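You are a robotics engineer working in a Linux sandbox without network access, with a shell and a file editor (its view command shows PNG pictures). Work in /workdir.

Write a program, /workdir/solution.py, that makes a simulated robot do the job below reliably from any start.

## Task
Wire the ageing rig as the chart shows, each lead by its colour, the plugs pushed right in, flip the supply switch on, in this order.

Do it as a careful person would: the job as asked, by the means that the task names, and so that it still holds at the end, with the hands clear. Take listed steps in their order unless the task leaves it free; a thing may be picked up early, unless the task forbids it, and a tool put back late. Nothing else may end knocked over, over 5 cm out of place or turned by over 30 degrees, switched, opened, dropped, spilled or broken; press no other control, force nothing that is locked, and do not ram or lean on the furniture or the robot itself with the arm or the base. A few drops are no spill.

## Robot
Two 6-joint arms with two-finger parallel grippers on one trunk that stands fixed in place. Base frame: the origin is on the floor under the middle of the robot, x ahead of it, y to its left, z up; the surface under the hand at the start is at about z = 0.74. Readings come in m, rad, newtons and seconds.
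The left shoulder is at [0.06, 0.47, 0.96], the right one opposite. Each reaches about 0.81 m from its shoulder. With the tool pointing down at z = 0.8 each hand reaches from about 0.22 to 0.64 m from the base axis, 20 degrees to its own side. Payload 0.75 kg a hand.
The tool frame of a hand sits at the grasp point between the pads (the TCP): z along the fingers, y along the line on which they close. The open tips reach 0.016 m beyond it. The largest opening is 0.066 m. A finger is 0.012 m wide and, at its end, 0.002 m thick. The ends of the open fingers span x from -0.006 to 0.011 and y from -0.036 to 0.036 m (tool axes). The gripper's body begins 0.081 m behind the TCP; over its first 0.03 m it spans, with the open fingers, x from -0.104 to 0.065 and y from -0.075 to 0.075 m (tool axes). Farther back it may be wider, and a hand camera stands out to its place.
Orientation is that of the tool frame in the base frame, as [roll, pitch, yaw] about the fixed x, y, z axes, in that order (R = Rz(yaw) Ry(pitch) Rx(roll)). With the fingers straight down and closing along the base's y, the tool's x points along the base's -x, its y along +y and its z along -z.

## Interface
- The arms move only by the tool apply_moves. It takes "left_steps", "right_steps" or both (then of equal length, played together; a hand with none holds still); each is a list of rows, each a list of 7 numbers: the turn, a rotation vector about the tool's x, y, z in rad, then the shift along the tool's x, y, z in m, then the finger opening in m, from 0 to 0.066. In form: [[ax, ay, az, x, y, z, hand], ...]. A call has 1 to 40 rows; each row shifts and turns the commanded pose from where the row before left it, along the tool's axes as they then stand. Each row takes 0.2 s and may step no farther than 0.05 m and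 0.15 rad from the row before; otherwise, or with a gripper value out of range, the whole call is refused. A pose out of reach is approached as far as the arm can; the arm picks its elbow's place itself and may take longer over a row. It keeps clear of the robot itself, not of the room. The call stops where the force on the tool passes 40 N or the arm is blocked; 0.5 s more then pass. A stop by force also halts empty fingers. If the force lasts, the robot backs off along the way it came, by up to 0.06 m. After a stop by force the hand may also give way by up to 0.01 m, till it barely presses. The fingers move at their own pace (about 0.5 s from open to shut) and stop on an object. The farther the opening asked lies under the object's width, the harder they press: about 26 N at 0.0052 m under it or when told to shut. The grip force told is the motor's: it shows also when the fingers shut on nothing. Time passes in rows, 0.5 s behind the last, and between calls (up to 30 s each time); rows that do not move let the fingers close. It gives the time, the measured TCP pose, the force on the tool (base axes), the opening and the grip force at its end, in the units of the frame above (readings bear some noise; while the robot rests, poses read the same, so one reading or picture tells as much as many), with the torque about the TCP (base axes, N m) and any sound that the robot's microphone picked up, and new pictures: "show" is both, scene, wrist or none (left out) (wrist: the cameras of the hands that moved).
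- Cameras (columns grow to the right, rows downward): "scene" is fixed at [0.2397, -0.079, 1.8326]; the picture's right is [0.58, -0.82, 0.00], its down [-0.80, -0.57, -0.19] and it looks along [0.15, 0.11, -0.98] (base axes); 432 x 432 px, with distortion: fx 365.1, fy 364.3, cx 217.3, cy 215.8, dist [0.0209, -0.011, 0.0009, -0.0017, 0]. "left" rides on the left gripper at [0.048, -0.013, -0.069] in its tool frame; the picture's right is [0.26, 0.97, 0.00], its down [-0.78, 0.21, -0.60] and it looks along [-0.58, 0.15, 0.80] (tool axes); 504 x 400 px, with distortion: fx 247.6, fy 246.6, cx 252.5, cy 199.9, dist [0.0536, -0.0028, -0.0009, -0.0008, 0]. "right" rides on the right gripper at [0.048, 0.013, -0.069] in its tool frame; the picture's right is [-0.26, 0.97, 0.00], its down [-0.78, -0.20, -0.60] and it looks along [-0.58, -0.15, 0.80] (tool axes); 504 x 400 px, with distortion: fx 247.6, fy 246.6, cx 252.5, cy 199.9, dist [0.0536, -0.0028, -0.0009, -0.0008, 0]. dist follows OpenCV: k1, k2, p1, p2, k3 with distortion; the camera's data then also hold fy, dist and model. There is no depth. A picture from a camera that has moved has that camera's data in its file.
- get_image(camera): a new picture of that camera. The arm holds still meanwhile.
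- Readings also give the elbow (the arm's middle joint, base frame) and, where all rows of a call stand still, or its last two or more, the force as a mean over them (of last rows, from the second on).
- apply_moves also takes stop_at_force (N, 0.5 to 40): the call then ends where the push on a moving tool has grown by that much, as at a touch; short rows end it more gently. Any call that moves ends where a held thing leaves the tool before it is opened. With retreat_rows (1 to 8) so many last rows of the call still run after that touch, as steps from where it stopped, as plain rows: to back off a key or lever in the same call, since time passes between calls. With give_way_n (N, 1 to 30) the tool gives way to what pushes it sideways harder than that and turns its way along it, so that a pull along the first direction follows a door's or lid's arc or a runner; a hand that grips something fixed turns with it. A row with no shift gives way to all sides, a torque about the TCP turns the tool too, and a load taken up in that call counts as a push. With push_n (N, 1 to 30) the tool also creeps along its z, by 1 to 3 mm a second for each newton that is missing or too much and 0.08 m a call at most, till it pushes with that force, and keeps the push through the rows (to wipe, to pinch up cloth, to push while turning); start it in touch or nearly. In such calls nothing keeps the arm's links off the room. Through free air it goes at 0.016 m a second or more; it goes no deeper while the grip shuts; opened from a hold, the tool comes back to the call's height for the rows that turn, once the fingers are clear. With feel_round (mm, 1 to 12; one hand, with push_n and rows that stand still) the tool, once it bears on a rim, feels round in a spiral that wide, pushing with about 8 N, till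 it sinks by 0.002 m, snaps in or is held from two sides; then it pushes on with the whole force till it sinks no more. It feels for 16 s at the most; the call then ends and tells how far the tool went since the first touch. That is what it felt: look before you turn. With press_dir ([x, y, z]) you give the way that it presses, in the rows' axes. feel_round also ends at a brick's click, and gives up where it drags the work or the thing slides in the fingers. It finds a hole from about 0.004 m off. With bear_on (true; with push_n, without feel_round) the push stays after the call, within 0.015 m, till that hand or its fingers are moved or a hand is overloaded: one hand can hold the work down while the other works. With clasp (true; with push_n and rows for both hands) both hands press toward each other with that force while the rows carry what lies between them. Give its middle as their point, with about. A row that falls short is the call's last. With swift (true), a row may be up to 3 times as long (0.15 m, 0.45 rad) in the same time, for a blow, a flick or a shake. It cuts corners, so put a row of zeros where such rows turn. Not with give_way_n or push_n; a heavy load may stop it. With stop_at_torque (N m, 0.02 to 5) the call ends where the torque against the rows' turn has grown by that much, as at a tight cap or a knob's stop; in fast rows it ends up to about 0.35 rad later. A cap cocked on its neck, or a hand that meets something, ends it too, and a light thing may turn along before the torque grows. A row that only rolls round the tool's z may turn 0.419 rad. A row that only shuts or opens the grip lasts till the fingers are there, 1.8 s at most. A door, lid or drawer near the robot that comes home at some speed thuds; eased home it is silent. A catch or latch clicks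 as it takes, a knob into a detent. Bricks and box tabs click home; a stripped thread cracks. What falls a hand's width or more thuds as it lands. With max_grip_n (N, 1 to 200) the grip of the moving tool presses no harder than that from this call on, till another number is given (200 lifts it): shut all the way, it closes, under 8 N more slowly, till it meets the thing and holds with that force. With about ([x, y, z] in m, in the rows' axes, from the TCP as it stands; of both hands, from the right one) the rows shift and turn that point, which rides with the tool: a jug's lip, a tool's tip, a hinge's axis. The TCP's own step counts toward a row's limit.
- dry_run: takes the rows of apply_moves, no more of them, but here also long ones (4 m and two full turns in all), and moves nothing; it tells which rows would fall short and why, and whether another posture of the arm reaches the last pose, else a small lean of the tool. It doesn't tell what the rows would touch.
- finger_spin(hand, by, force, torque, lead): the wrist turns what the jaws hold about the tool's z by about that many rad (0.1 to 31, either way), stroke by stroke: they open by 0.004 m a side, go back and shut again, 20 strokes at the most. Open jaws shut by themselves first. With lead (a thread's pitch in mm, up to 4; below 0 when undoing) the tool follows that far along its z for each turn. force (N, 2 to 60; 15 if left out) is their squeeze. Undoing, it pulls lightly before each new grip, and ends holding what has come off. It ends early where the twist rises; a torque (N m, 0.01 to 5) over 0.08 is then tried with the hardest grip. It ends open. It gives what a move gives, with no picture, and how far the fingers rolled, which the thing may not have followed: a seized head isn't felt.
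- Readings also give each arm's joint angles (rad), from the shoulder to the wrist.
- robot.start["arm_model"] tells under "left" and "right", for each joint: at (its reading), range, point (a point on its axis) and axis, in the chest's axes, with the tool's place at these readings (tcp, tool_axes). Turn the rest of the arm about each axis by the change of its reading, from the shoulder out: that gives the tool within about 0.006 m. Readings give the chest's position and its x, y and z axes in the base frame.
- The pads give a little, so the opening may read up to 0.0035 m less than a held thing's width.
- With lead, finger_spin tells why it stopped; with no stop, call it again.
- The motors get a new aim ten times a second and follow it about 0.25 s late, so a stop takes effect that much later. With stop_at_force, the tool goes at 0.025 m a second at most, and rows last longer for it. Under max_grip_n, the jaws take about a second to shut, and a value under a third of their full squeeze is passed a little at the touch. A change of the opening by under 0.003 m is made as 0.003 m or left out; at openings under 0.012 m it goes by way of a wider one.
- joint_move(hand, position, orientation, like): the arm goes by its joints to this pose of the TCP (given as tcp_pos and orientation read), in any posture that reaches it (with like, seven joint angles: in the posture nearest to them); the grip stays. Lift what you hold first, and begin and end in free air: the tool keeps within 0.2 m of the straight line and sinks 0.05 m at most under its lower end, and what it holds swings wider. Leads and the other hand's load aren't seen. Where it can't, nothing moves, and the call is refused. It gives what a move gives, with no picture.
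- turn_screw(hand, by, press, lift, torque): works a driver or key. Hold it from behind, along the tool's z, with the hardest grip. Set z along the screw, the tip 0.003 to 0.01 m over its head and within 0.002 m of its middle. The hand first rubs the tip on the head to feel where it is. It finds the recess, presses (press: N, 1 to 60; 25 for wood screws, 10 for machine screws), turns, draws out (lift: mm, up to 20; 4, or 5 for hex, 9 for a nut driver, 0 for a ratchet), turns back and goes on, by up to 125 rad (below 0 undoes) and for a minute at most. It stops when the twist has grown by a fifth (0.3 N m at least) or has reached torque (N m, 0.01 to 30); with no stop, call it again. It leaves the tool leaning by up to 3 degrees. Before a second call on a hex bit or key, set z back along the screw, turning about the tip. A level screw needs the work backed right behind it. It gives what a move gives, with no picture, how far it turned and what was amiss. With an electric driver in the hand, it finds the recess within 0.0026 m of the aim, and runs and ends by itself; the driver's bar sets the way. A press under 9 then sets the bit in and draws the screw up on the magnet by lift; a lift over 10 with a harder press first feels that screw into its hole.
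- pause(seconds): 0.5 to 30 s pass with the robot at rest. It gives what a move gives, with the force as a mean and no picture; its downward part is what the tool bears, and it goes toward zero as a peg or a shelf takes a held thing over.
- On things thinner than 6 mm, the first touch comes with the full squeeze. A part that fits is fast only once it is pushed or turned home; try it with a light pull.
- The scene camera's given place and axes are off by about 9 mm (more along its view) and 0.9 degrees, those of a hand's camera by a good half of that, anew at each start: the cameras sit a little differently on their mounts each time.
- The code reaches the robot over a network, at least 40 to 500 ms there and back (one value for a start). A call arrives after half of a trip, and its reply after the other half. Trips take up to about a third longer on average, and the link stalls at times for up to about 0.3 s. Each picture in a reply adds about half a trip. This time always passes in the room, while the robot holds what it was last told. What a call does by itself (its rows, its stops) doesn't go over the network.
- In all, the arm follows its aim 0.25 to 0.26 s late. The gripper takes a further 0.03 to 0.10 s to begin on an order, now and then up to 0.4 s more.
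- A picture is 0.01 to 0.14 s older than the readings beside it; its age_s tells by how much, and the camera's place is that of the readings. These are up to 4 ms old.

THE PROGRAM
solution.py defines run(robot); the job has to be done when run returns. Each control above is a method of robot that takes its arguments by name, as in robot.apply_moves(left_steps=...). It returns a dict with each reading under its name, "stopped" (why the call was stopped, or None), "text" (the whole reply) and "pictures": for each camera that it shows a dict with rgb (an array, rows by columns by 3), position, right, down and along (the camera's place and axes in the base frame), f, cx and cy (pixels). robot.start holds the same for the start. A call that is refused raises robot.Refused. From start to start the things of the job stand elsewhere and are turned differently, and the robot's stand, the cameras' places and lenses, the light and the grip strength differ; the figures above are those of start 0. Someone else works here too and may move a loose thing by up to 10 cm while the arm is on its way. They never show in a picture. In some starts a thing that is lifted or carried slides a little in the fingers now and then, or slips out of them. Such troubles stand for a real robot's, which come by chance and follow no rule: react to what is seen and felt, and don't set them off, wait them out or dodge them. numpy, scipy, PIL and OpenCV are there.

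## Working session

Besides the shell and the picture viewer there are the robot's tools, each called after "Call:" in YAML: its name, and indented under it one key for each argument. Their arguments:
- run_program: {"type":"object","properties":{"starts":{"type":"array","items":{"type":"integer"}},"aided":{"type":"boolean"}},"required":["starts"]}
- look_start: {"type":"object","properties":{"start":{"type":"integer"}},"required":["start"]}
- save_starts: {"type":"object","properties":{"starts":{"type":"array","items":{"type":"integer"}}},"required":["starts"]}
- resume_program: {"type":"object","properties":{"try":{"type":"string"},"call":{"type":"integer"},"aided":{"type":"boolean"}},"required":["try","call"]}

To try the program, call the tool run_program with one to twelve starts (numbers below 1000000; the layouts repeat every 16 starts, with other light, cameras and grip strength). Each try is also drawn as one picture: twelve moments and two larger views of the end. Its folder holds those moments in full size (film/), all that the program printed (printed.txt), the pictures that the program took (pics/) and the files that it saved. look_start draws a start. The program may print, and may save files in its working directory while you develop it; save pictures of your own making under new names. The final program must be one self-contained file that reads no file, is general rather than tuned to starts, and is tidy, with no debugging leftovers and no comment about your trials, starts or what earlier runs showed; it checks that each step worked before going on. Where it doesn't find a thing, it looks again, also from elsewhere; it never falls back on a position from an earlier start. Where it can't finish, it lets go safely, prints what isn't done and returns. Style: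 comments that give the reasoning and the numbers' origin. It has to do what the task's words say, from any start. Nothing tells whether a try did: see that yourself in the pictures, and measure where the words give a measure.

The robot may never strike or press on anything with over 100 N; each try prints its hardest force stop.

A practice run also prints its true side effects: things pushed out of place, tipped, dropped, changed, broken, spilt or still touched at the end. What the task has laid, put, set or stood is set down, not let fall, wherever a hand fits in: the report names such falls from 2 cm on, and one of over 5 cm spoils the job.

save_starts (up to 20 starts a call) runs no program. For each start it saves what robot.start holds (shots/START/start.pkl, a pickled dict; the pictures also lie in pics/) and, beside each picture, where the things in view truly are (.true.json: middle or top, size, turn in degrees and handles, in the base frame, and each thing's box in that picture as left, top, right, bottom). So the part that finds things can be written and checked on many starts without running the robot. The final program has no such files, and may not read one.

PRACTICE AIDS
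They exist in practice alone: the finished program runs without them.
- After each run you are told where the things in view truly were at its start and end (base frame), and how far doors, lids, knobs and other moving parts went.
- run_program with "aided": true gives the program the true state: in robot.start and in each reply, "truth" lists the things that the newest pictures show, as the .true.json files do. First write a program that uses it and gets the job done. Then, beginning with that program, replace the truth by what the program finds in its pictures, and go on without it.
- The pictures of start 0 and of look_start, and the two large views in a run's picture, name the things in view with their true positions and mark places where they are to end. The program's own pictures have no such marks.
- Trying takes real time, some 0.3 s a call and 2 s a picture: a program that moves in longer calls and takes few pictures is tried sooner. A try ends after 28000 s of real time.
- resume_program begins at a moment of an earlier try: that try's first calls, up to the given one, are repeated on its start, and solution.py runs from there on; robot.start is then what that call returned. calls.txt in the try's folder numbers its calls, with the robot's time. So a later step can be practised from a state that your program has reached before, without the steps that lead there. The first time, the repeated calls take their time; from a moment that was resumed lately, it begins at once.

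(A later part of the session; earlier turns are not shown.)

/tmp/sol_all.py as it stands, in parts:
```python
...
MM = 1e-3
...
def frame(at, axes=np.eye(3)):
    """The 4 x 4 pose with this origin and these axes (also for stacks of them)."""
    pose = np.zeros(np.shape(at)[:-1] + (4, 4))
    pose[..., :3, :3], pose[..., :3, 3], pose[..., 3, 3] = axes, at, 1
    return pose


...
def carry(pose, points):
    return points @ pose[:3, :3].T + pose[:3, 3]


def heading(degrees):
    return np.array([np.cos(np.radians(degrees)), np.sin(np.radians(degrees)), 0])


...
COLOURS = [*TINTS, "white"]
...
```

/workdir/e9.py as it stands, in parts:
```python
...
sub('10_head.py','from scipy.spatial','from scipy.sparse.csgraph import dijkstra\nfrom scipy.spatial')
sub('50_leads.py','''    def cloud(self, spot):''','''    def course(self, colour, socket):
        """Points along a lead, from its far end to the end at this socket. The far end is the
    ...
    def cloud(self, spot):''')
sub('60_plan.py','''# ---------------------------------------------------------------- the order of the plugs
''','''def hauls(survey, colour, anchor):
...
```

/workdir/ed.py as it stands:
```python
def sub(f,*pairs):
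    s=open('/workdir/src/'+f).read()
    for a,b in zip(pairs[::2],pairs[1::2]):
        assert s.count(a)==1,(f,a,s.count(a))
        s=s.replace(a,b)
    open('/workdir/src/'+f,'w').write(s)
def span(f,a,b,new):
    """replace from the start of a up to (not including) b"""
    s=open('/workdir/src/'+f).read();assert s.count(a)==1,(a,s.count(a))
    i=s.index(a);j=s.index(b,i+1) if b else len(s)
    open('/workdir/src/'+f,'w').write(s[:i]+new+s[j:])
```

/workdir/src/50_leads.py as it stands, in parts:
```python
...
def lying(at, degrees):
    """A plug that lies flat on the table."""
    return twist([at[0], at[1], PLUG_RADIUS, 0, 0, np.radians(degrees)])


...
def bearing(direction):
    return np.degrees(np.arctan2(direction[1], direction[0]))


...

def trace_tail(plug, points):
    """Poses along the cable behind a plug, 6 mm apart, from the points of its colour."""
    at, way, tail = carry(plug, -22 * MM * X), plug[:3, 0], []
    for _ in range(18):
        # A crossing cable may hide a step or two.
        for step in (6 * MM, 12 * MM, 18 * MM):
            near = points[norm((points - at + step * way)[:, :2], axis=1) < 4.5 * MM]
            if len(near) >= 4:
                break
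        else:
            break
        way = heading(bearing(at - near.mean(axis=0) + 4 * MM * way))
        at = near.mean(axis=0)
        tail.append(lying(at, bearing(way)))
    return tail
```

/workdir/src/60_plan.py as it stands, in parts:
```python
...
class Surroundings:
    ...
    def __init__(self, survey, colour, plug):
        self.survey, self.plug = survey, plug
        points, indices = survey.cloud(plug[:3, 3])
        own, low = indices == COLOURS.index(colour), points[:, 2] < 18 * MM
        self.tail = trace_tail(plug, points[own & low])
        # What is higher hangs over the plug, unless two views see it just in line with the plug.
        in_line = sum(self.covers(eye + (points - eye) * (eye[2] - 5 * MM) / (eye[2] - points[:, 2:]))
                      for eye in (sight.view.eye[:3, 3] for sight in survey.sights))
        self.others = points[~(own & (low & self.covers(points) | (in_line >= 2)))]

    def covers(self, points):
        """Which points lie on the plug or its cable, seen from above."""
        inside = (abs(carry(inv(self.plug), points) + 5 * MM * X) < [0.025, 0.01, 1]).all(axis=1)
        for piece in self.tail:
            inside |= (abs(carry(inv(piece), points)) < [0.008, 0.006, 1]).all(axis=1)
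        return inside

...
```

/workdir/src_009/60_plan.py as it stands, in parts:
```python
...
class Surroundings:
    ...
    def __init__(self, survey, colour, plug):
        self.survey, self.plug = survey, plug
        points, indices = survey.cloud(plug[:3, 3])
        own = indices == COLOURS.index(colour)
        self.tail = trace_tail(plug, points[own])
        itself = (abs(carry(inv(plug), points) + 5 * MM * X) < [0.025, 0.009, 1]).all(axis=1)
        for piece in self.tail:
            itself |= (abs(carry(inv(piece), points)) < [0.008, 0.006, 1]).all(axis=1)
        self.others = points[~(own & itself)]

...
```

```bash
cd /workdir && sed -n 1,420p src/70_job.py
```

```text
# ---------------------------------------------------------------- handling plugs

class Mishap(Exception):
    """A step went wrong in a way that another try can mend."""


def go(arm, *goals, **options):
    if not arm.move(*goals, **options):
        raise Mishap(f"a move fell short ({arm.reply['stopped'] or 'out of reach'})")


def risen(arm, height=0.1):
    """The hand's pose, raised till its fingers are above all leads."""
    hand = arm.hand()
    return shifted(hand, max(height - hand[2, 3], 0) * Z)


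def lower(arm, hand):
    """Come straight down to a pose. Each move corrects the one before, to within 1 mm."""
    for height in (18, 5, 0):
        go(arm, shifted(hand, height * MM * Z), step=0.012)
    if apart(arm.hand(), hand) > MM:
        go(arm, hand)


def shut(arm, widths):
    """Shut the fingers, without leaning on the table, and check what they hold by its width."""
    arm.send([arm.q], grip=0, rest=3)
    if not widths[0] < arm.opening < widths[1]:
        raise Mishap(f"the fingers shut to {arm.opening / MM:.1f} mm")


PLUG_WIDTHS, CABLE_WIDTHS = (9.5 * MM, 13.5 * MM), (0.7 * MM, 6 * MM)
CARRY_HEIGHT = 54 * MM  # passes over the seated plugs' cables, yet a slip is a fall of under 5 cm


def lift_out(arm, plug, back):
    """Draw the plug that was just taken back along the table, and lift it to be carried."""
    backed = shifted(arm.hand(), -back * plug[:3, 0])
    go(arm, shifted(backed, 5 * MM * Z), shifted(backed, (CARRY_HEIGHT - PLUG_RADIUS) * Z), step=0.012)


def lay_down(arm, hand):
    """Carry what is held on a level to above this pose of the hand, set it down and let go."""
    go(arm, shifted(hand, (arm.hand() - hand)[2, 3] * Z), step=0.02)
    go(arm, shifted(hand, 6 * MM * Z), step=0.015)
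    go(arm, shifted(hand, 1.5 * MM * Z))
    let_go(arm)


def let_go(arm):
    """Open only as far as needed, so as not to catch a neighbour, and rise clear. Fingers that
    are held back by a lead come down again and turn to unwind it."""
    arm.send([arm.q], grip=max(arm.opening + 8 * MM, 14 * MM), rest=2)
    low = arm.hand()
    for turn in (0, 0.7, -0.7, 1.4, -1.4):
        hand = shifted(low, 3 * MM * Z, turn * Z)
        if turn == 0 or has_room(hand, arm.grip, []):
            if arm.move(hand, shifted(hand, max(0.1 - hand[2, 3], 0) * Z), step=0.02):
                return


def push(arm, goal, point, direction, forces):
    """Press along the straight line through the hand's pose goal, at a point, and tell whether
    something snapped. Each step is a force (N) and a radius by which the aim circles. The joints
    are springs, so each is aimed ahead by its share of the load; plain moves would press askew."""
    free = np.where(np.linalg.solve(arm.jacobian(arm.q), np.r_[direction, 0, 0, 0]) > 0, LAG_FORTH, LAG_BACK)
    trim = 0.0  # makes up for the hand's rising under the load

    def aim(force, aside=0.0):
        hand = arm.hand()
        depth = (hand - goal)[:3, 3] @ direction + MM
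        q = arm.joints_for(shifted(goal, depth * direction + trim * Z + aside), arm.q)
        if q is None:
            raise Mishap("the push leads out of reach")
        ahead, across = (arm.jacobian(q).T @ np.r_[way, np.cross(point - hand[:3, 3], way)]
                         for way in (direction, np.cross(Z, direction)))
        torques = force * ahead
        # Beyond 8 N m the first joint trails so far that the robot takes the arm for blocked.
        # The rest of the force is then applied along the arm.
        torques -= across * (torques[0] - np.clip(torques[0], -8, 8)) / across[0]
        return q + free + torques / STIFFNESS

    snapped = False
    for force, radius in forces:
        target = aim(force)
        circle = [aim(force, radius * (0.6 * np.sin(angle) * Y - np.cos(angle) * Z))
                  for angle in np.radians(range(0, 361, 45)) if radius]
        done = arm.send([(arm.q + arm.lag + target) / 2, *circle, target], rest=1)
        snapped |= arm.heard("snap")
        note("push", force, radius, gap(goal, arm.hand()) * 1e3, arm.force)
        if not done or snapped and force >= 15:  # under less, a plug stops short of its seat after the snap
            break
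        if force > 3:
            trim = np.clip(trim - 0.5 * (arm.hand() - goal)[2, 3], -3 * MM, 3 * MM)
    arm.send([arm.q + arm.lag / 2, arm.q], rest=1)
    return snapped or arm.heard("snap")


# Plugs snap home at 15 to 20 N. The first steps are gentle, to let the pin centre itself.
PLUG_PUSH = [(force, 0) for force in (3, 6, 10, 15, 19, 22)]
WRIGGLE = [(18, 2 * MM), (21, 3.5 * MM)]


def insert(arm, socket, colour, hold, failures):
    """Carry the held plug to its socket and push it in."""
    home, hand = hand_when_home(arm, socket, hold), arm.hand()
    if home is None:
        raise Mishap("this grip doesn't reach the socket")
    go(arm, shifted(hand, min(-0.085 - hand[0, 3], 0) * X),
       shifted(home, -0.065 * X + (CARRY_HEIGHT - SOCKET_HEIGHT) * Z), step=0.025)

    # The plug may have slid or tipped in the fingers, so measure how it sits now.
    view = arm.look(shifted(home, -0.045 * X + 4 * MM * Z), step=0.012)
    if arm.opening < PLUG_WIDTHS[0]:
        raise Mishap("the plug has slipped out of the fingers")
    sights, expected = [LeadView(view)], view.hand @ hold
    level, tipped = (fit_plug(sights, colour, expected, spread, in_hand=True)
                     for spread in ((1, 0.4, 1, 0, 0, 1), (1.5, 0.4, 2, 0, 8, 1)))
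    # The freer fit gains this much contrast even on a plug that hasn't tipped.
    plug, contrast = tipped if tipped[1] - level[1] > (0.12 if colour == "white" else 0.03) else level
    slide = gap(expected, plug)
    note("hold", contrast, slide * 1e3, arm.opening)
    home = hand_when_home(arm, socket, held(view.hand, plug), spare=-0.03)
    if home is None or slide[0] < -5 * MM or contrast < 0.3:
        raise Mishap("the plug doesn't sit right in the fingers")

    # A pin that comes in high jams sooner than one that comes in low. A new try aims a little differently.
    home = shifted(home, (-0.3, 1, -1.3)[failures % 3] * MM * Z)
    for before in (9, 4, 0.5, -3):  # the hole's mouth is about 3 mm deep
        go(arm, shifted(home, -(PIN_LENGTH + before * MM) * X), step=0.008, rest=1)
        note("enter", before, gap(home, arm.hand())[:3] * 1e3)
    if not push(arm, home, SOCKETS[socket], X, PLUG_PUSH + WRIGGLE):
        # A new grip gets home a plug that sticks, but one that is let go barely in falls out.
        if (home - arm.hand())[0, 3] > 0.45 * PIN_LENGTH:
            raise Mishap("the plug didn't go in")


def leave_socket(arm):
    arm.send([], grip=22 * MM, rest=3)
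    arm.move(shifted(arm.hand(), -0.04 * arm.hand()[:3, 2]), step=0.02)


def standing_out(arm, socket, colour, aside):
    """How far a plug of this colour stands out of the socket beyond its seat; None if there is none."""
    above = max((posture(SOCKETS[socket] + [-0.035, aside, 0.06], 0, 15, -arm.sign * roll) for roll in (0, 10, 20, 30)),
                key=lambda hand: min(arm.ease(hand), 0.1))
    sight = LeadView(arm.look(risen(arm, 0.085), above, grip=WIDE_OPEN))
    fits = [fit_plug([sight], colour, shifted(seated(socket), -out * X), (2, 1, 0, 0, 0, 2)) for out in (0, 6 * MM)]
    plug, contrast = max(fits, key=lambda fit: fit[1])
    note("standing", socket, contrast, (seated(socket) - plug)[0, 3] * 1e3)
    if contrast < 0.25:  # an empty socket gives under 0.2
        return None
    # The rear end sways with the cable, so measure where the nose's top ends against the black socket.
    nose = SOCKETS[socket] + min(plug[0, 3] + SHOULDER - 1.5 * MM, 0) * X + 5.2 * MM * Z
    strip = grid(nose - MM * (3 * X + 1.5 * Y), 0.1 * MM * X, 0.5 * MM * Y, 60, 7)
    brightness = sight.view.sample(strip).max(axis=2).mean(axis=0)
    drops = np.maximum(brightness[:-8] - brightness[8:], 0.01) ** 4
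    out = 0.7 * MM - np.average(strip[0, 4:-4, 0], weights=drops)  # zero when home, to within 0.3 mm
    note("nose", socket, out * 1e3)
    return out


def press_home(arm, socket, out):
    """Take a plug that sticks part of the way in its socket, and push it the rest."""
    home = hand_on_socket(arm, socket)
    if home is None:
        raise Mishap("the socket is out of reach")
    hand = shifted(home, -out * X)
    go(arm, risen(arm), shifted(hand, 0.04 * Z), grip=22 * MM)
    lower(arm, hand)
    shut(arm, PLUG_WIDTHS)
    push(arm, home, SOCKETS[socket], X, PLUG_PUSH[1:] + WRIGGLE[:1])
    leave_socket(arm)


# ---------------------------------------------------------------- the supply switch

KNOB_HEIGHT, KNOB_TRAVEL = 80 * MM, 16 * MM


def find_knob(arm):
    """The middle of the red knob on the supply's top."""
    top = grid(np.array([0.01, 0.1, KNOB_HEIGHT]), 0.5 * MM * Y, 0.5 * MM * X, 140, 120)
    for y, tilt in ((0.145, 25), (0.13, 30), (0.16, 20)):
        sight = LeadView(arm.look(risen(arm, 0.13), posture([-0.01, y, 0.14], 0, tilt), grip=WIDE_OPEN))
        red = (sight.label(top) == COLOURS.index("red")).astype(np.uint8)
        count, blobs, sizes, _ = cv2.connectedComponentsWithStats(red)
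        areas = sizes[1:, cv2.CC_STAT_AREA] * 0.25
        note("knob", areas)
        if count > 1 and areas.max() > 80:  # mm2; the pilot lamp beside it is much smaller
            return top[blobs == 1 + areas.argmax()].mean(axis=0)
    raise Stuck("the supply switch was not found")


def switch_on(arm):
    """Slide the knob to its right, where the top says ON, with the inside of a finger."""
    for attempt in range(4):
        knob = find_knob(arm)
        note("knob", knob)
        # Its slot is centred over OUT. The picture is good to about 1 mm.
        if knob[1] < SOCKETS["OUT"][1] - KNOB_TRAVEL / 2 + (0.5 + attempt) * MM:
            return
        if attempt < 3:
            hand = shifted(hand_at(arm, frame(knob), 35, 0, 0, KNOB_HEIGHT - 4 * MM), -9 * MM * Y)
            try:
                go(arm, shifted(hand, 0.035 * Z), grip=40 * MM)
                lower(arm, hand)
                go(arm, shifted(hand, -4 * MM * Y), step=2 * MM)
                # It clicks at 4 N, a little short of its end.
                push(arm, hand, knob, -Y, [(force, 0) for force in (1, 2, 3, 4, 5, 7, 9 + 2 * attempt)])
                arm.move(shifted(arm.hand(), 6 * MM * Y))
            except Mishap as mishap:
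                print(f"supply switch: {mishap}")
    raise Stuck("the supply switch didn't go over")


# ---------------------------------------------------------------- the job

class Job:
    def __init__(self, robot):
        self.left, self.right = self.arms = Arm(robot, "left"), Arm(robot, "right")
        self.working = self.right  # the arm that isn't parked
        self.chart = {}
        self.done = set()                              # sockets with their plug right in
        self.loose = {colour: [] for colour in COLOURS}  # where loose plugs were last seen, the plainest first
        self.lookouts = itertools.cycle((-0.2, -0.26, -0.17))
        self.failures = Counter()
        self.in_doubt = False

    def park(self, arm):
        side = posture(np.array([0.3, 0.33 * arm.sign, 0.98]) - arm.origin, 0, -15)
        return any(arm.move(risen(arm, 0.15), side, grip=WIDE_OPEN) for _ in range(2))

    def use(self, arm):
        """One arm works at a time while the other waits at its side."""
        if arm is not self.working:
            if not self.park(self.working):
                raise Stuck(f"the {self.working.side} arm doesn't get out of the way")
            self.working = arm
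        return arm

    def by_nearness(self, point):
        return sorted(self.arms, key=lambda arm: norm(arm.toward_shoulder(point)))

    def mate(self, socket):
        return next(other for other, colour in self.chart.items() if colour == self.chart[socket] and other != socket)

    def open_ends(self, colour):
        return [socket for socket, its in self.chart.items() if its == colour and socket not in self.done]

    # ----- looking

    def remember(self, survey):
        """Note the loose plugs that a survey shows, and forget those that it shows to have moved."""
        found = {colour: survey.plugs(colour) for colour in COLOURS if self.open_ends(colour)}
        for colour, sightings in found.items():
            for _, plug in sightings:
                self.forget(colour, plug)
            known = sightings + [sighting for sighting in self.loose[colour] if not survey.shows(sighting[1])]
            # A plug that is missed but hasn't turned up elsewhere may merely be covered.
            missed = [(0, plug) for _, plug in self.loose[colour] if survey.shows(plug)]
            lacking = max(len(self.open_ends(colour)) - len(known), 0)
            self.loose[colour] = sorted(known, key=lambda sighting: -sighting[0]) + missed[:lacking]
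        return found

    def forget(self, colour, plug):
        self.loose[colour] = [sighting for sighting in self.loose[colour] if apart(sighting[1], plug) > 12 * MM]

    def overlook(self, arm, x=-0.2):
        """Look over this arm's half of the table. Gives the views."""
        spans = (-0.07, 0.04, 0.15) if arm is self.left else (-0.16, -0.25, -0.34, -0.43)
        self.use(arm)
        views = [arm.look(risen(arm), posture([x, y, 0.2], 0, -15), grip=WIDE_OPEN) for y in spans]
        self.remember(Survey(views, self.done))
        note("loose", {c: [(round(float(s), 2), p[:2, 3].round(3), round(bearing(p[:3, 0]))) for s, p in ps] for c, ps in self.loose.items()})
        return views

    def search(self):
        """Look over the whole table, from other places than the last time."""
        x = next(self.lookouts)
        arms = sorted(self.arms, key=lambda arm: arm is not self.working)
        return [view for arm in arms for view in self.overlook(arm, x)]

    def survey(self, arm, plug):
        """Three views of a plug and its cable from above, 24 degrees apart. They all lean toward
        the shoulder as far as the arm's reach requires."""
        spot = carry(plug, -0.02 * X)
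        spot[0] = min(spot[0], -0.07)
        axis = heading(bearing(arm.toward_shoulder(spot)) + 90)
        hands = max(([shifted(posture(spot, 0, tilt, roll), 0, lean * axis) @ frame([0.015, 0, -0.135])
                      for tilt, roll in ((-10, 12), (-10, -12), (11, 0))] for lean in np.radians((0, 8, 16, 24, 32))),
                    key=lambda hands: min(0.03, *map(arm.ease, hands)))
        self.use(arm)
        return Survey([arm.look(risen(arm), hand, grip=WIDE_OPEN) for hand in hands], self.done)

    # ----- choosing

    def pairs(self):
        """The loose plug for each open socket, as far as known: a lead's left plug goes left."""
        plugs = {}
        for colour, sightings in self.loose.items():
            loose = [plug for _, plug in sightings]
            plugs.update(min((list(zip(sockets, loose)) for sockets in itertools.permutations(self.open_ends(colour))),
                             key=lambda pairs: sum((SOCKETS[socket][1] - plug[1, 3]) ** 2 for socket, plug in pairs)))
        return plugs

    def choose(self):
        """The socket to do next, and its plug. Sockets whose plugs are nowhere to be seen come last."""
        if not self.pairs():
            self.search()
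        plugs = self.pairs()
        if not plugs:
            return min(sorted(self.chart.keys() - self.done), key=self.failures.__getitem__), None
        order = best_order(plugs, {socket: self.mate(socket) for socket in self.chart}, self.done, self.failures)
        note("order", *order)
        return order[0], plugs[order[0]]

    # ----- wiring

    def take(self, arm, colour, plug, hand, opening, widths):
        """Grip a plug or its cable. A last look from just above, in the posture of the grip,
        corrects the aim and shows whether the plug is still there. Gives its pose."""
        view = arm.look(risen(arm), shifted(hand, 0.08 * Z), shifted(hand, 0.055 * Z), grip=opening)
        seen, contrast = fit_plug([LeadView(view)], colour, plug, (1.5, 1.5, 0, 0, 0, 2))
        note("take", contrast, gap(plug, seen) * 1e3)
        if widths is PLUG_WIDTHS:
            if contrast < 0.25 or apart(plug, seen) > 5 * MM:
                raise Mishap("the plug is no longer where it was")
            hand, plug = seen @ inv(plug) @ hand, seen
        lower(arm, hand)
        note("down", gap(hand, arm.hand()) * 1e3, arm.force)
        shut(arm, widths)
        return plug

    def connect(self, socket, plug, moves):
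        """One try to bring a plug into its socket or, where other leads or the arms' reach
        don't allow that, to a better place. Gives the plug's new pose if it is still loose."""
        colour, failures = self.chart[socket], self.failures[socket]
        pushers = self.by_nearness(SOCKETS[socket])
        # The farther arm presses less well, so it doesn't get every try.
        if failures % 2 or hand_on_socket(pushers[1], socket) is None:
            del pushers[1]
        able = [arm for arm in pushers if grip_to_insert(arm, plug, socket, 20 * MM, []) is not None]
        near = [arm for arm in self.by_nearness(plug[:3, 3]) if arm.ease(posture(plug[:3, 3] - 0.03 * X, 0, 20)) > 0]
        arm = able[0] if able else near[failures % len(near)] if near else self.by_nearness(plug[:3, 3])[0]
        survey = self.survey(arm, plug)
        found = [other for _, other in self.remember(survey)[colour] if apart(plug, other) < 35 * MM]
        if not found:
            print(f"{colour} lead to {socket}: the plug isn't where it was seen")
            self.forget(colour, plug)
            if socket not in self.pairs():
                self.search()
            return self.pairs().get(socket)
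        plug = min(found, key=lambda other: apart(plug, other))
        around = Surroundings(survey, colour, plug)
        opening = around.opening_for(plug)
        note("connect", socket, arm.side, plug[:3, 3], bearing(plug[:3, 0]), len(found), opening, len(around.tail))
        keep("around", around)
        hand = grip_to_insert(arm, plug, socket, opening, self.done) if arm in pushers and opening > 17 * MM else None
        if hand is None:
            return self.move_aside(arm, around, socket, pushers, moves)

        plug = self.take(arm, colour, plug, hand, opening, PLUG_WIDTHS)
        start = arm.hand()
        try:
            lift_out(arm, plug, around.way_out())
            insert(arm, socket, colour, held(start, shifted(plug, 0.5 * MM * Z)), failures)
        except Mishap:
            if arm.opening > CABLE_WIDTHS[0]:
                backed = shifted(arm.hand(), min(-0.07 - arm.hand()[0, 3], 0) * X)
                arm.move(backed, shifted(backed, (CARRY_HEIGHT - PLUG_RADIUS + start[2, 3] - backed[2, 3]) * Z), step=0.012)
                lay_down(arm, shifted(start, 2 * MM * Z - around.way_out() * plug[:3, 0]))
            raise
        leave_socket(arm)
        self.forget(colour, plug)
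        self.settle(socket, arm)
        return None

    def move_aside(self, arm, around, socket, pushers, moves):
        """Take a plug, or else its cable, where the fingers find room, and lay it down where an
        arm can take it for its socket. Gives its new pose."""
        colour, plug = self.chart[socket], around.plug
        anchor = carry(seated(self.mate(socket)), -SHOULDER * X) if self.mate(socket) in self.done else None
        # Each handle with its width, the least opening that gets round it, and the fingers' height.
        handles = [(plug, PLUG_WIDTHS, 17 * MM, 1.2 * MM)] + [(piece, CABLE_WIDTHS, 13 * MM, 0) for piece in around.tail[1:]]
        for handle, widths, least, clearance in sorted(handles, key=lambda h: max(h[2] - around.opening_for(h[0]), 0)):
            opening = max(around.opening_for(handle), least)
            # A gap that is too tight is risked only after other tries have failed.
            if opening - around.opening_for(handle) > (2 + 6 * self.failures[socket]) * MM:
                break
            hands = any_grips(arm, handle, opening, self.done, clearance)
            for place in around.places(handle, socket, anchor, pushers, (15 + 10 * moves) * MM)[:400] if hands else []:
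                # The pusher has to reach the plug even if it comes to rest 12 mm farther off.
                if any(grip_to_insert(pusher, shifted(place, -pusher.sign * 12 * MM * Y), socket, 24 * MM, self.done)
                       is not None for pusher in pushers):
                    for hand in hands:
                        there = place @ inv(plug) @ hand
                        if can_come_down(arm, there, opening, self.done):
                            note("aside", widths, opening, gap(plug, handle), place[:3, 3], bearing(place[:3, 0]))
                            self.take(arm, colour, plug, hand, opening, widths)
                            if handle is plug:
                                lift_out(arm, plug, around.way_out())
                            else:  # a plug that is drawn by its cable stays low, to come out from under others
                                go(arm, shifted(hand, 10 * MM * Z))
                            lay_down(arm, there)
                            return place
        raise Mishap("no free grip on the plug or its cable is within reach")

    def haul(self, socket):
        """Draw a plug that can't be seen or taken out into the open by its cable. Gives its pose, if it shows then."""
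        colour = self.chart[socket]
        for piece, opening, places in hauls(Survey(self.search(), self.done), colour, self.mate(socket)):
            arm = self.by_nearness(piece[:3, 3])[0]
            for place, hand in itertools.product(places, any_grips(arm, piece, opening, self.done, 0)):
                there = place @ inv(piece) @ hand
                if can_come_down(arm, there, opening, self.done):
                    note("haul", socket, arm.side, opening, piece[:3, 3], bearing(piece[:3, 0]), place[:3, 3], bearing(place[:3, 0]))
                    go(self.use(arm), risen(arm), shifted(hand, 0.06 * Z), grip=opening)
                    lower(arm, hand)
```

```bash
cd /workdir && sed -n 420,500p src/70_job.py; cat e11.py; cat ed.py; cat build.sh
```

```text
                    lower(arm, hand)
                    shut(arm, CABLE_WIDTHS)
                    self.loose[colour] = []
                    go(arm, shifted(hand, 20 * MM * Z))
                    lay_down(arm, there)
                    self.overlook(arm, -0.23)
                    return self.pairs().get(socket)
        raise Mishap("no part of the cable lies free")

    def settle(self, socket, arm=None):
        """Look at a socket, push a plug that stands out of it right in, and note the outcome."""
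        near = self.by_nearness(SOCKETS[socket])[0]
        self.done.discard(socket)
        tolerance = MM  # the catch takes about 1.5 mm before the seat
        for aside in MM * np.array([0, 12, -12, 0]):
            out = standing_out(self.use(arm or near), socket, self.chart[socket], aside)
            if out is not None and out < tolerance:
                self.done.add(socket)
                return
            if out is not None:
                arm, tolerance, self.in_doubt = self.use(near), 1.4 * MM, True
                press_home(arm, socket, out)
        raise Mishap(f"the plug isn't in socket {socket}")

    def attempt(self, socket, step, *arguments):
        try:
            return step(socket, *arguments)
        except Mishap as mishap:
            print(f"{self.chart[socket]} lead to {socket}: {mishap}")
            self.failures[socket] += 1
            if self.working.grip == 0:
                let_go(self.working)
            return None

    def inspect(self):
        """Look at every plug that was put in: work on one lead can tug another's plug loose
        without a sound. If any had to be pressed, look again."""
        for _ in range(2):
            self.in_doubt = self.left.popped = self.right.popped = False
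            for socket in sorted(self.done, key=lambda name: -self.working.sign * SOCKETS[name][1]):
                self.attempt(socket, self.settle)
            if not self.in_doubt:
                return

    def wire(self):
        tries = itertools.count()
        while len(self.done) < len(self.chart):
            if next(tries) == 40:
                raise Stuck("too many tries have failed")
            socket, plug = self.choose()
            if plug is None or self.failures[socket] % 3 == 2:
                self.failures[socket] += 1
                plug = self.attempt(socket, self.haul)
            for moves in range(4):
                if plug is not None:
                    plug = self.attempt(socket, self.connect, plug, moves)
            self.failures[socket] += plug is not None
            if self.left.popped or self.right.popped or len(self.done) == len(self.chart):
                self.inspect()

    def run(self):
        calibrate(self.use(self.left))
        self.chart = read_chart(self.left)
        self.overlook(self.left)
        calibrate(self.use(self.right))
        self.overlook(self.right)
        self.wire()
        switch_on(self.use(self.left))


def run(robot):
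    job = Job(robot)
    try:
        job.run()
        print("All five leads are in as the chart shows, and the supply is on.")
    except (Stuck, robot.Refused) as reason:
        missing = ", ".join(socket for socket in SOCKETS if socket not in job.done) or "none"
        print(f"Not finished: {reason}. Sockets not wired: {missing}. The supply is not switched on.")
    job.park(job.working)
from rp import *
def cases():
    for run,i,sock in(('016_start73',34,'1'),('016_start73',61,'1'),('016_start73',129,'1'),('012_start54',282,'1'),('012_start54',389,'1'),('012_start54',236,'1'),('012_start62',324,'1'),('012_start62',269,'1'),('011_start40',156,'2')):
        L=log(run);A=arms_of([shot(73)] if '73' in run else L)
        I=[k for k in range(i-6,i+1) if L[k]['tag'].startswith(('survey','<listcomp>')) and L[k]['pictures']][-3:]
        yield f"{run[9:]}:{i}",Survey([view_at(L,A,k) for k in I],[]),CH[sock],L[i]['around']['plug']
    for run,ks,sock in(('013_start73',(441,442,443),'1'),('013_start74',(311,312,314),'4'),('013_start74',(216,217,218),'1')):
        R=Replay(run);sv=Survey([R.view(k) for k in ks],set(SOCKETS)-{sock});yield f"{run[9:]}:{ks[0]}",sv,CH[sock],sv.plugs(CH[sock])[0][1]
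if __name__=='__main__':
  ims=[]
  for name,sv,col,p in cases():
    c=p[:3,3];im=top(sv.sights[1].view,c,.11,320);cv2.putText(im,name,(5,20),0,.6,(255,0,255),2)
    a=Surroundings(sv,col,p)
    for t in a.tail: cv2.circle(im,(int(160-(t[1,3]-c[1])*160/.11),int(160-(t[0,3]-c[0])*160/.11)),2,(0,255,0) if a.opening_for(t)>.013 else (255,255,255))
    pts,idx=sv.cloud(c);ims+=[im,plot_around(dict(plug=p,tail=a.tail,others=pts[idx==COLOURS.index(col)]),320,.11)]
  mont(ims,'v/a.png',6,1)
def sub(f,*pairs):
    s=open('/workdir/src/'+f).read()
    for a,b in zip(pairs[::2],pairs[1::2]):
        assert s.count(a)==1,(f,a,s.count(a))
        s=s.replace(a,b)
    open('/workdir/src/'+f,'w').write(s)
def span(f,a,b,new):
    """replace from the start of a up to (not including) b"""
    s=open('/workdir/src/'+f).read();assert s.count(a)==1,(a,s.count(a))
    i=s.index(a);j=s.index(b,i+1) if b else len(s)
    open('/workdir/src/'+f,'w').write(s[:i]+new+s[j:])
#!/bin/bash
# build.sh dev|final
cd /workdir
if [ "$1" = final ]; then cat src/*.py | grep -v -E '^\s*(note|keep)\(' > solution.py; else cat src/*.py dev.py > solution.py; fi
python3 -c "import ast;ast.parse(open('solution.py').read())" && wc -l solution.py
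```

```bash
cd /workdir && cat src/10_head.py src/20_arm.py
```

```text
"""Wire the ageing rig as its chart shows, then switch its supply on.

The motors' readings are millimetres and degrees off, while a socket takes a pin only within
about 2 mm. So each arm first finds the rig's labelled sockets and calibrates itself on them.
All later work is done in the rig's frame: the origin lies on the table under socket IN,
x points into the sockets, y to the left and z up. Lengths are in m, angles in rad unless
they are called degrees.
"""
import functools
import itertools
from collections import Counter

import cv2
import numpy as np
from numpy.linalg import inv, norm
from scipy.sparse.csgraph import dijkstra
from scipy.spatial.transform import Rotation

MM = 1e-3
X, Y, Z = np.eye(3)

# From the robot's description.
TABLE_HEIGHT = 0.74
WIDE_OPEN = 0.066
TURNING_JOINTS = [0, 1, 3, 4, 5, 6]  # the third of the seven readings is always zero

# Measured on the arm, from the shoulder out: how far friction makes each joint trail its
# aim when it turns forth or back, and its stiffness in N m / rad.
LAG_FORTH = np.array([1.5, 7, 9, 2, 3, 3]) * 1e-3
LAG_BACK = np.array([-2.5, -22, -6, -2, -3, -3]) * 1e-3
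STIFFNESS = np.array([73, 250, 300, 57, 105, 20])
# The corners of a shut finger in the tool frame, measured in the hand camera's pictures.
# The heel is the lowest point of a hand that tilts.
FINGER = MM * np.array([[8, 0, 16], [-2, 0, 16], [8, 2, 16], [-2, 2, 16],
                        [31, 0, -52], [-16, 0, -52], [31, 27, -52], [-16, 27, -52]])
FINGER_HEEL = FINGER[0]

# The rig's own dimensions, measured in pictures: each socket's place along the front, and
# the width and height of the label that stands 22 mm above it (mm).
RIG = {"OUT": (135, 34, 11.5), "IN": (0, 18.5, 15),
       "1": (-54, 10, 15), "2": (-96, 10.5, 15), "3": (-138, 11, 15), "4": (-180, 11.5, 15),
       "A": (-296, 14.5, 15), "B": (-352, 13.5, 15), "C": (-408, 14.5, 15), "D": (-464, 13.5, 15)}
SOCKET_HEIGHT = 36 * MM
SOCKETS = {name: np.array([0, size[0] * MM, SOCKET_HEIGHT]) for name, size in RIG.items()}


class Stuck(Exception):
    """A step that the job depends on cannot be done."""


# ---------------------------------------------------------------- geometry

def frame(at, axes=np.eye(3)):
    """The 4 x 4 pose with this origin and these axes (also for stacks of them)."""
    pose = np.zeros(np.shape(at)[:-1] + (4, 4))
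    pose[..., :3, :3], pose[..., :3, 3], pose[..., 3, 3] = axes, at, 1
    return pose


def twist(step):
    """The pose given by a shift and a rotation vector."""
    step = np.asarray(step, float)
    axes = Rotation.from_rotvec(step[..., 3:].reshape(-1, 3)).as_matrix()
    return frame(step[..., :3], axes.reshape(step.shape[:-1] + (3, 3)))


def gap(a, b):
    """Shift and rotation vector that take pose a to pose b, in the outer axes."""
    return np.r_[b[:3, 3] - a[:3, 3], Rotation.from_matrix(b[:3, :3] @ a[:3, :3].T).as_rotvec()]


def apart(a, b):
    return norm((a - b)[:3, 3])


def shifted(pose, shift, turn=(0, 0, 0)):
    return frame(pose[:3, 3] + shift, Rotation.from_rotvec(turn).as_matrix() @ pose[:3, :3])


def carry(pose, points):
    return points @ pose[:3, :3].T + pose[:3, 3]


def heading(degrees):
    return np.array([np.cos(np.radians(degrees)), np.sin(np.radians(degrees)), 0])


def posture(at, yaw=0, tilt=0, roll=0):
    """A hand's pose, in degrees from fingers-down: tilt points the fingers forward."""
    turn = Rotation.from_euler("ZXY", [yaw, roll, -tilt], degrees=True).as_matrix()
    return frame(at, turn @ np.diag([-1.0, 1, -1]))


def between(a, b, step, turn=0.12):
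    """Evenly spaced poses after a, up to b."""
    way = gap(a, b)
    count = int(max(norm(way[:3]) / step, norm(way[3:]) / turn)) + 1
    return [shifted(a, way[:3] * k / count, way[3:] * k / count) for k in range(1, count + 1)]


def grid(corner, across, down, columns, rows):
    """The points of a flat raster in space, to rectify a picture on."""
    return corner + np.arange(columns)[:, None] * across + np.arange(rows)[:, None, None] * down


def block(*ranges):
    """The corners of a block, from its ranges in mm along x, y and z."""
    return MM * np.array(list(itertools.product(*ranges)))


def grown(mask, margin):
    return cv2.dilate(mask.astype(np.uint8), np.ones((2 * margin + 1,) * 2, np.uint8)) > 0


def robust_fit(misfit, x, rounds):
    """Gauss-Newton that discounts outliers. Both x and the misfits count in standard
    deviations, so a unit prior pulls x to zero. misfit takes a stack of candidates."""
    probes = np.vstack([np.zeros(len(x)), 1e-4 * np.eye(len(x))])
    for _ in range(rounds):
        values = misfit(x + probes)
        error, slope = values[0], (values[1:] - values[0]) / 1e-4
        weighted = slope / (1 + (error / max(2.5, 3 * np.median(abs(error)))) ** 2)
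        x = x - np.linalg.solve(weighted @ slope.T + np.eye(len(x)), weighted @ error + x)
    return x


# ---------------------------------------------------------------- arms and cameras

class Arm:
    """One arm: its calibrated kinematics, its camera and its moves in the rig's frame."""

    # Standard deviations of the calibration's unknowns, from the errors that the robot's
    # description names: joint zeros, the rig's pose, the hand's and the camera's seat.
    SPREAD = np.array([0.02, 0.02, 0.02, 0.05, 0.05, 0.06,
                       0.05, 0.05, 0.004, 0.005, 0.005, 0.1,
                       0.001, 0.001, 0.001, 0.005, 0.005, 0.005,
                       0.005, 0.005, 0.007, 0.01, 0.01, 0.01])

    def __init__(self, robot, side):
        self.robot, self.side = robot, side
        self.sign = 1 if side == "left" else -1
        start = robot.start
        model = start["arm_model"][side]
        chest = frame(start["chest position"], np.transpose(start["chest axes"]))
        self.zero, self.limits, points, axes = (
            np.array(model[key], float)[TURNING_JOINTS] for key in ("at", "range", "point", "axis"))
        self.points = carry(chest, points)
        self.axes = axes @ chest[:3, :3].T / norm(axes, axis=1)[:, None]
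        self.screws = np.zeros((6, 4, 4))
        self.screws[:, :3, :3] = np.cross(np.eye(3), self.axes[:, None])
        self.screws[:, :3, 3] = np.cross(self.points, self.axes)
        self.home = chest @ frame(model["tcp"], self.square(model["tool_axes"]))

        self.grip = WIDE_OPEN
        self.lag = np.zeros(6)  # how far the motors' aim is believed to lead the joints
        self.popped = False     # whether a plug was heard to come out
        self.read(start)

        picture = start["pictures"][side]
        camera = frame(picture["position"], self.square([picture[k] for k in ("right", "down", "along")]))
        self.nominal_mount = inv(self.chain(self.q)) @ camera
        self.focal = np.array([picture["f"], picture.get("fy", picture["f"])])
        self.centre = np.array([picture["cx"], picture["cy"]])
        self.distortion = np.array(picture.get("dist", np.zeros(5)), float)

        self.origin = TABLE_HEIGHT * Z  # the rig's origin in the base frame, once it is found
        self.sightings = []             # (joint angles, socket, direction in the camera)
        self.fingertips = []            # (point on the hand, direction in the camera)
        self.adopt(np.zeros(len(self.SPREAD)))

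    @staticmethod
    def square(axes):
        return Rotation.from_matrix(np.transpose(axes)).as_matrix()

    # ----- kinematics

    def links(self, q):
        """How each link is displaced at these joint angles (also for stacks of them)."""
        angle = (q - self.zero)[..., None, None]
        turns = np.eye(4) + np.sin(angle) * self.screws + (1 - np.cos(angle)) * (self.screws @ self.screws)
        return list(itertools.accumulate(np.moveaxis(turns, -3, 0), np.matmul))

    def chain(self, q):
        """The tool's pose as the robot reckons it."""
        return self.links(q)[-1] @ self.home

    def jacobian(self, q):
        links = np.array(self.links(q))
        axes = np.einsum("jab,jb->ja", links[:, :3, :3], self.axes)
        points = np.einsum("jab,jb->ja", links[:, :3, :3], self.points) + links[:, :3, 3]
        return np.c_[np.cross(axes, (links[-1] @ self.home)[:3, 3] - points), axes].T

    def invert_chain(self, pose, q):
        """Damped Newton steps from q to the joint angles of a pose; None if there are none."""
        for _ in range(40):
            miss = gap(self.chain(q), pose)
            if norm(miss) < 5e-5:
                return q
            slope = self.jacobian(q)
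            step = np.linalg.solve(slope.T @ slope + 1e-6 * np.eye(6), slope.T @ miss)
            q = q + step / max(1, abs(step).max() / 0.3)
        return None

    def hand(self, q=None):
        """The tool's true pose in the rig's frame."""
        return self.base @ self.chain((self.q if q is None else q) + self.offsets) @ self.seat

    def toward_shoulder(self, point):
        return carry(self.base, self.points[0]) - point

    def joints_for(self, pose, near):
        q = self.invert_chain(inv(self.base) @ pose @ inv(self.seat), near + self.offsets)
        return None if q is None else q - self.offsets

    def usual_joints(self, pose):
        """The joint angles of a pose with the elbow up and the wrist bent down, or None."""
        ahead = (inv(self.base) @ pose)[:3, 3] - self.points[0]
        swing = np.arctan2(ahead[1], ahead[0]) * self.axes[0, 2]
        q = self.joints_for(pose, np.array([swing, 0.5, 1.5, 0, 1.2, swing]))
        return None if q is None else (q + np.pi) % (2 * np.pi) - np.pi

    def ease(self, pose):
        """How far (rad) a pose keeps from a stretched elbow, a straight wrist and the joints'
        ends; below zero the arm no longer follows its orders closely."""
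        q = self.usual_joints(pose)
        if q is None:
            return -1.0
        return min(q[2] - 0.6, q[4] - 0.22, *(q - self.limits[:, 0] - 0.1), *(self.limits[:, 1] - q - 0.1))

    # ----- calibration

    def unpack(self, x):
        x = x * self.SPREAD
        return (x[..., :6], twist(x[..., 6:12]) @ frame(-self.origin), twist(x[..., 12:18]),
                self.nominal_mount @ twist(x[..., 18:]))

    def adopt(self, x):
        self.unknowns = x
        self.offsets, self.base, self.seat, self.mount = self.unpack(x)

    def misfit(self, x):
        """By how much (in units of 0.4 mm) each seen socket and fingertip misses its ray."""
        offsets, base, seat, mount = self.unpack(x[:, None])
        q, points, rays = map(np.array, zip(*self.sightings))
        groups = [(base @ self.chain(q + offsets) @ seat @ mount, points, rays)]
        if self.fingertips:
            groups.append((mount, *map(np.array, zip(*self.fingertips))))
        misses = []
        for eye, points, rays in groups:
            seen = ((points - eye[..., :3, 3])[..., None, :] @ eye[..., :3, :3])[..., 0, :]
            misses.append((seen - rays * seen[..., 2:])[..., :2].reshape(len(x), -1))
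        return np.hstack(misses) / (0.4 * MM)

    def refit(self, rounds=3):
        self.adopt(robust_fit(self.misfit, self.unknowns, rounds))

    # ----- moving

    def read(self, reply):
        self.reply = reply
        self.popped |= self.heard("pop")
        self.opening = reply[self.side + "_gripper_width"]
        self.force = np.array(reply[self.side + "_ft_force"])
        axes = Rotation.from_euler("xyz", reply[self.side + "_orientation"]).as_matrix()
        angles = np.array(reply[self.side + "_joint angles"])[TURNING_JOINTS]
        # The tool's pose is given with more digits than the joint angles.
        finer = self.invert_chain(frame(reply[self.side + "_tcp_pos"], axes), angles)
        self.q = angles if finer is None else finer

    def send(self, aims, grip=None, rest=0, **options):
        """Aim the motors at these joint angles in turn, then stand still for some rows."""
        self.grip = self.grip if grip is None else float(grip)
        poses = [self.chain(self.q + self.lag)]
        for aim in aims:
            poses += between(poses[-1], self.chain(aim), 0.049, 0.149)  # a row's limits
        steps = [gap(np.eye(4), inv(a) @ b) for a, b in zip(poses, poses[1:])] + [np.zeros(6)] * rest
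        rows = [[*step[3:].tolist(), *step[:3].tolist(), self.grip] for step in steps]
        for first in range(0, len(rows), 40):
            self.read(self.robot.apply_moves(**{self.side + "_steps": rows[first:first + 40]}, **options))
            if self.reply["stopped"]:
                self.lag = np.zeros(6)  # a stop sets the aim to where the arm is
                return False
        if aims:
            self.lag = aims[-1] - self.q
        return True

    def path(self, a, b, step):
        """Poses on the straight line. A wide turn goes the way round that the last joint allows."""
        first, last = self.usual_joints(a), self.usual_joints(b)
        if first is None or last is None or abs(last - first)[5] < 2:
            return between(a, b, step)
        middle = frame((a + b)[:3, 3] / 2, self.hand((first + last) / 2)[:3, :3])
        return between(a, middle, step) + between(middle, b, step)

    def move(self, *goals, step=0.04, **options):
        """Go through free air by these poses, aiming each joint ahead by what friction will
        take. Tells whether the hand got there, but for the usual sag."""
        q, lag, aims = self.q, self.lag, []
        for a, b in zip((self.hand(),) + goals, goals):
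            for pose in self.path(a, b, step):
                then = self.joints_for(pose, q)
                if then is not None:
                    # A joint that turns back by 3 mrad has to cross all its friction.
                    lag = np.clip(lag + 10 * (then - q), LAG_BACK, LAG_FORTH)
                    q = then
                    aims.append(q + lag)
        done = self.send(aims, **options)
        if done:
            # Reckoning from the reading, not from the order, makes the next move correct this one.
            self.lag = lag
        return done and apart(self.hand(), goals[-1]) < 0.02

    def look(self, *goals, rest=2, **options):
        """Move and take a picture. It is up to 0.14 s old, so the arm has to rest first."""
        if not self.move(*goals, rest=rest, show="wrist", **options):
            self.send([], rest=rest, show="wrist")
        return View(self, self.reply["pictures"][self.side]["rgb"])

    def heard(self, sound):
        return any(line.startswith("heard") and sound in line for line in self.reply["text"].splitlines())


class View:
    """A hand camera's picture with the joint angles that it was taken at."""

    def __init__(self, arm, rgb):
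        self.arm, self.q, self.opening = arm, arm.q, arm.opening
        self.rgb = np.asarray(rgb, np.float32)

    @property
    def hand(self):
        return self.arm.hand(self.q)

    @property
    def eye(self):
        return self.hand @ self.arm.mount

    def project(self, points):
        seen = carry(inv(self.eye), points)
        depth = np.maximum(seen[..., 2], 0.1 * norm(seen, axis=-1))  # keeps what is behind out
        x, y = seen[..., 0] / depth, seen[..., 1] / depth
        k1, k2, p1, p2, k3 = self.arm.distortion
        r = np.minimum(x * x + y * y, 2)  # the lens model ends at the picture's corners
        radial = 1 + r * (k1 + r * (k2 + r * k3))
        bent = np.stack([x * radial + 2 * p1 * x * y + p2 * (r + 2 * x * x),
                         y * radial + 2 * p2 * x * y + p1 * (r + 2 * y * y)], -1)
        return bent * self.arm.focal + self.arm.centre

    def direction(self, point):
        """The direction to a point, in the camera's axes and at unit depth."""
        seen = carry(inv(self.eye), point)
        return seen / seen[2]

    def sample(self, points, image=None):
        pixels = self.project(points).astype(np.float32)
        return cv2.remap(self.rgb if image is None else image, pixels, None, cv2.INTER_LINEAR)

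    def pixel_size(self, point):
        return norm(point - self.eye[:3, 3]) / self.arm.focal[0]

    def covered(self, corners, margin=3):
        """The pixels that a convex solid covers, with a margin in pixels."""
        mask = np.zeros(self.rgb.shape[:2], np.uint8)
        cv2.fillConvexPoly(mask, cv2.convexHull(self.project(corners).round().astype(np.int32)), 1)
        return grown(mask, margin)

    def finger(self, sign, share=1.0):
        """The corners of a finger, or of this share of its length."""
        corners = np.r_[FINGER[:4], FINGER[:4] + share * (FINGER[4:] - FINGER[:4])]
        return carry(self.hand, (corners + self.opening / 2 * Y) * [1, sign, 1])
```

```bash
cd /workdir && cp -r src src_016 && python3 - <<'E'
from ed import *
span('50_leads.py','def trace_tail',None,'''def trace_tail(plug, points):
    """Poses along the first 0.11 m of cable behind a plug, from the points of its colour."""
    at, way, length, tail = carry(plug, -22 * MM * X), plug[:3, 0], 0, []
    while length < 0.105:
        # Crossing cables may hide a stretch, over which this one bends and rises.
        for step in np.arange(6, 31, 6) * MM:
            off = points - at + step * way
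            near = points[(norm(off[:, :2], axis=1) < 3.5 * MM + step / 6) & (off[:, 2] < 9 * MM + step / 3)]
            if len(near) >= 4:
                break
        else:
            break
        way = heading(bearing(at - near.mean(axis=0) + 4 * MM * way))
        at, length = near.mean(axis=0), length + step
        tail.append(frame(at, lying(at, bearing(way))[:3, :3]))
    return tail


''')
sub('60_plan.py','''        own, low = indices == COLOURS.index(colour), points[:, 2] < 18 * MM
        self.tail = trace_tail(plug, points[own & low])
''','''        own = indices == COLOURS.index(colour)
        self.tail = trace_tail(plug, points[own & (points[:, 2] < 30 * MM)])
''','points[~(own & (low & self.covers(points) | (in_line >= 2)))]','points[~(own & (self.covers(points) | (in_line >= 2)))]',
'''        """Which points lie on the plug or its cable, seen from above."""
        inside = (abs(carry(inv(self.plug), points) + 5 * MM * X) < [0.025, 0.01, 1]).all(axis=1)
        for piece in self.tail:
            inside |= (abs(carry(inv(piece), points)) < [0.008, 0.006, 1]).all(axis=1)
''','''        """Which points lie on the plug or its cable. Their heights are only good to some 12 mm."""
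        inside = (abs(carry(inv(self.plug), points) + [0.005, 0, 0.008]) < [0.025, 0.01, 0.02]).all(axis=1)
        for piece in self.tail:
            inside |= (abs(carry(inv(piece), points) + [0, 0, 0.008]) < [0.008, 0.006, 0.02]).all(axis=1)
''')
E
cat off.py | head -30; cat rp.py; cat d16.py; ./build.sh dev; time python3 e11.py
```

```text
"""offline helpers: load src, replay logged replies"""
import pickle,glob,sys,time,copy
src=''.join(open(f).read() for f in sorted(glob.glob('/workdir/src/*.py')))
open('/tmp/sol_all.py','w').write(src)
exec(compile(src,'/tmp/sol_all.py','exec'))
from mont import mont
def note(*a): print(*a)
def keep(*a): pass
np.set_printoptions(precision=4, suppress=True, linewidth=170)
ORG=np.array([.532,.105,.74])
class Fake:
    def __init__(s,start): s.start=start
def log(run): return pickle.load(open(f'runs/{run}/log.pkl','rb'))
def shot(n): return pickle.load(open(f'shots/{n}/start.pkl','rb'))
def view_of(arm,e):
    arm.read(e); return View(arm,e['pictures'][arm.side]['rgb'])
def bgr(a): return np.ascontiguousarray(np.clip(a,0,255).astype(np.uint8)[...,::-1]) if a.ndim==3 else cv2.cvtColor(np.clip(a,0,255).astype(np.uint8),cv2.COLOR_GRAY2BGR)
def log2(run):
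    L=log(run)
    return L
def rgb_of(e,cam=None):
    r=e['pictures'][cam or e['side']]['rgb']
    return r if r.ndim==3 else cv2.imdecode(r,1)
def arms_of(L):
    st=dict(L[0]);return {s:Arm(Fake(st),s) for s in ('left','right')}
def view_at(L,A,i,cal=None):
    e=L[i];a=A[e['side']];c=L[i if cal is None else cal]['cal'][a.side]
    a.origin=c[0];a.adopt(c[1]);a.read(e);return View(a,rgb_of(e))
def sheet(L,I,out='v/a.png',cols=4,scale=.8):
    ims=[]
"""rebuild calibration and views from the pictures of a try that has no log"""
from d16 import *
import json,os
class Replay:
    def __init__(s,run):
        s.run=run;s.job=Job(Fake(shot(int(run.split('start')[1]))));s.job.chart=CH
        s.A=dict(left=s.job.left,right=s.job.right)
        s.files={int(os.path.basename(f)[:3]):f for f in sorted(glob.glob(f'runs/{run}/pics/*.json')) if not os.path.basename(f).startswith('000')}
        c=f'runs/{run}/cal.pkl'
        if not os.path.exists(c):
            for side,a in s.A.items():
                it=iter([k for k,f in s.files.items() if side in f])
                a.look=lambda *g,**o:s.view(next(it))
                calibrate(a)
            pickle.dump({k:(a.origin,a.unknowns) for k,a in s.A.items()},open(c,'wb'))
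        for k,(o,u) in pickle.load(open(c,'rb')).items(): s.A[k].origin=o;s.A[k].adopt(u)
    def view(s,k,opening=WIDE_OPEN):
        f=s.files[k];a=s.A['left' if 'left' in f else 'right'];p=json.load(open(f))
        tool=frame(p['position'],a.square([p[n] for n in('right','down','along')]))@inv(a.nominal_mount)
        ahead=tool[:3,3]-a.points[0];sw=np.arctan2(ahead[1],ahead[0])*a.axes[0,2]
        a.q=a.invert_chain(tool,np.array([sw,.5,1.5,0,1.2,sw]));a.opening=opening
        return View(a,cv2.imread(f[:-4]+'png')[...,::-1])
def top(v,c,R=.13,n=330,z=.008):
    k=2*R/n;return bgr(v.sample(grid(np.array([c[0]+R,c[1]+R,z]),-k*Y,-k*X,n,n)))
if __name__=='__main__':
    ims=[]
    for run,ks,c in(('013_start73',(441,442,443,403,404),(-.07,-.2)),('013_start74',(311,312,314,359,360,361,362,363,365,375),(-.07,-.2))):
        R=Replay(run);print({k:a.origin for k,a in R.A.items()})
        for k in ks: ims.append(top(R.view(k),c,.1,380));cv2.putText(ims[-1],str(k),(5,20),0,.6,(255,0,255),2)
    mont(ims,'v/a.png',5,1)
from d2 import *
CH=dict(OUT='white',IN='white');CH.update({'1':'red','B':'red','2':'yellow','A':'yellow','3':'blue','D':'blue','4':'green','C':'green'})
def events(run,maxn=40):
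    L=log(run);A=arms_of(L)
    lines=[l.split() for l in open(f'runs/{run}/out.txt')]
    asides={int(w[0]):w for w in lines if len(w)>2 and w[2]=='aside'}
    con={int(w[0]):w for w in lines if len(w)>2 and w[2]=='connect'}
    for i,w in list(con.items())[:maxn]:
        I=[k for k in range(i-6,i+1) if L[k]['tag'].startswith(('survey','<listcomp>')) and L[k]['pictures']][-3:]
        yield L,A,i,w,I,i in asides
if __name__=='__main__':
  ims=[]
  for run in sys.argv[1:]:
    o=[]
    for L,A,i,w,I,aside in events(run,26):
        if not aside and float(w[-2])>.017: o.append(w[3]);continue
        sv=Survey([view_at(L,A,k) for k in I],[]);a=Surroundings(sv,CH[w[3]],L[i]['around']['plug']);op=a.opening_for(a.plug)
        o.append(f"{w[3]}({float(w[-2])*1e3:.0f}>{op*1e3:.0f})")
        if op<.017:
            im=topview(L,A,I[-1],a.plug[:3,3],.07,200);cv2.putText(im,f"{run[9:]}:{i} {w[3]} {op*1e3:.0f}",(5,15),0,.5,(255,0,255),2);ims+=[im,plot_around(a,200,.07)]
    print(run[9:],*o)
  mont(ims[:80],'v/%s.png'%sys.argv[1][9:],10,1)
1575 solution.py
real	0m22.365s
user	0m22.414s
sys	0m0.265s
```

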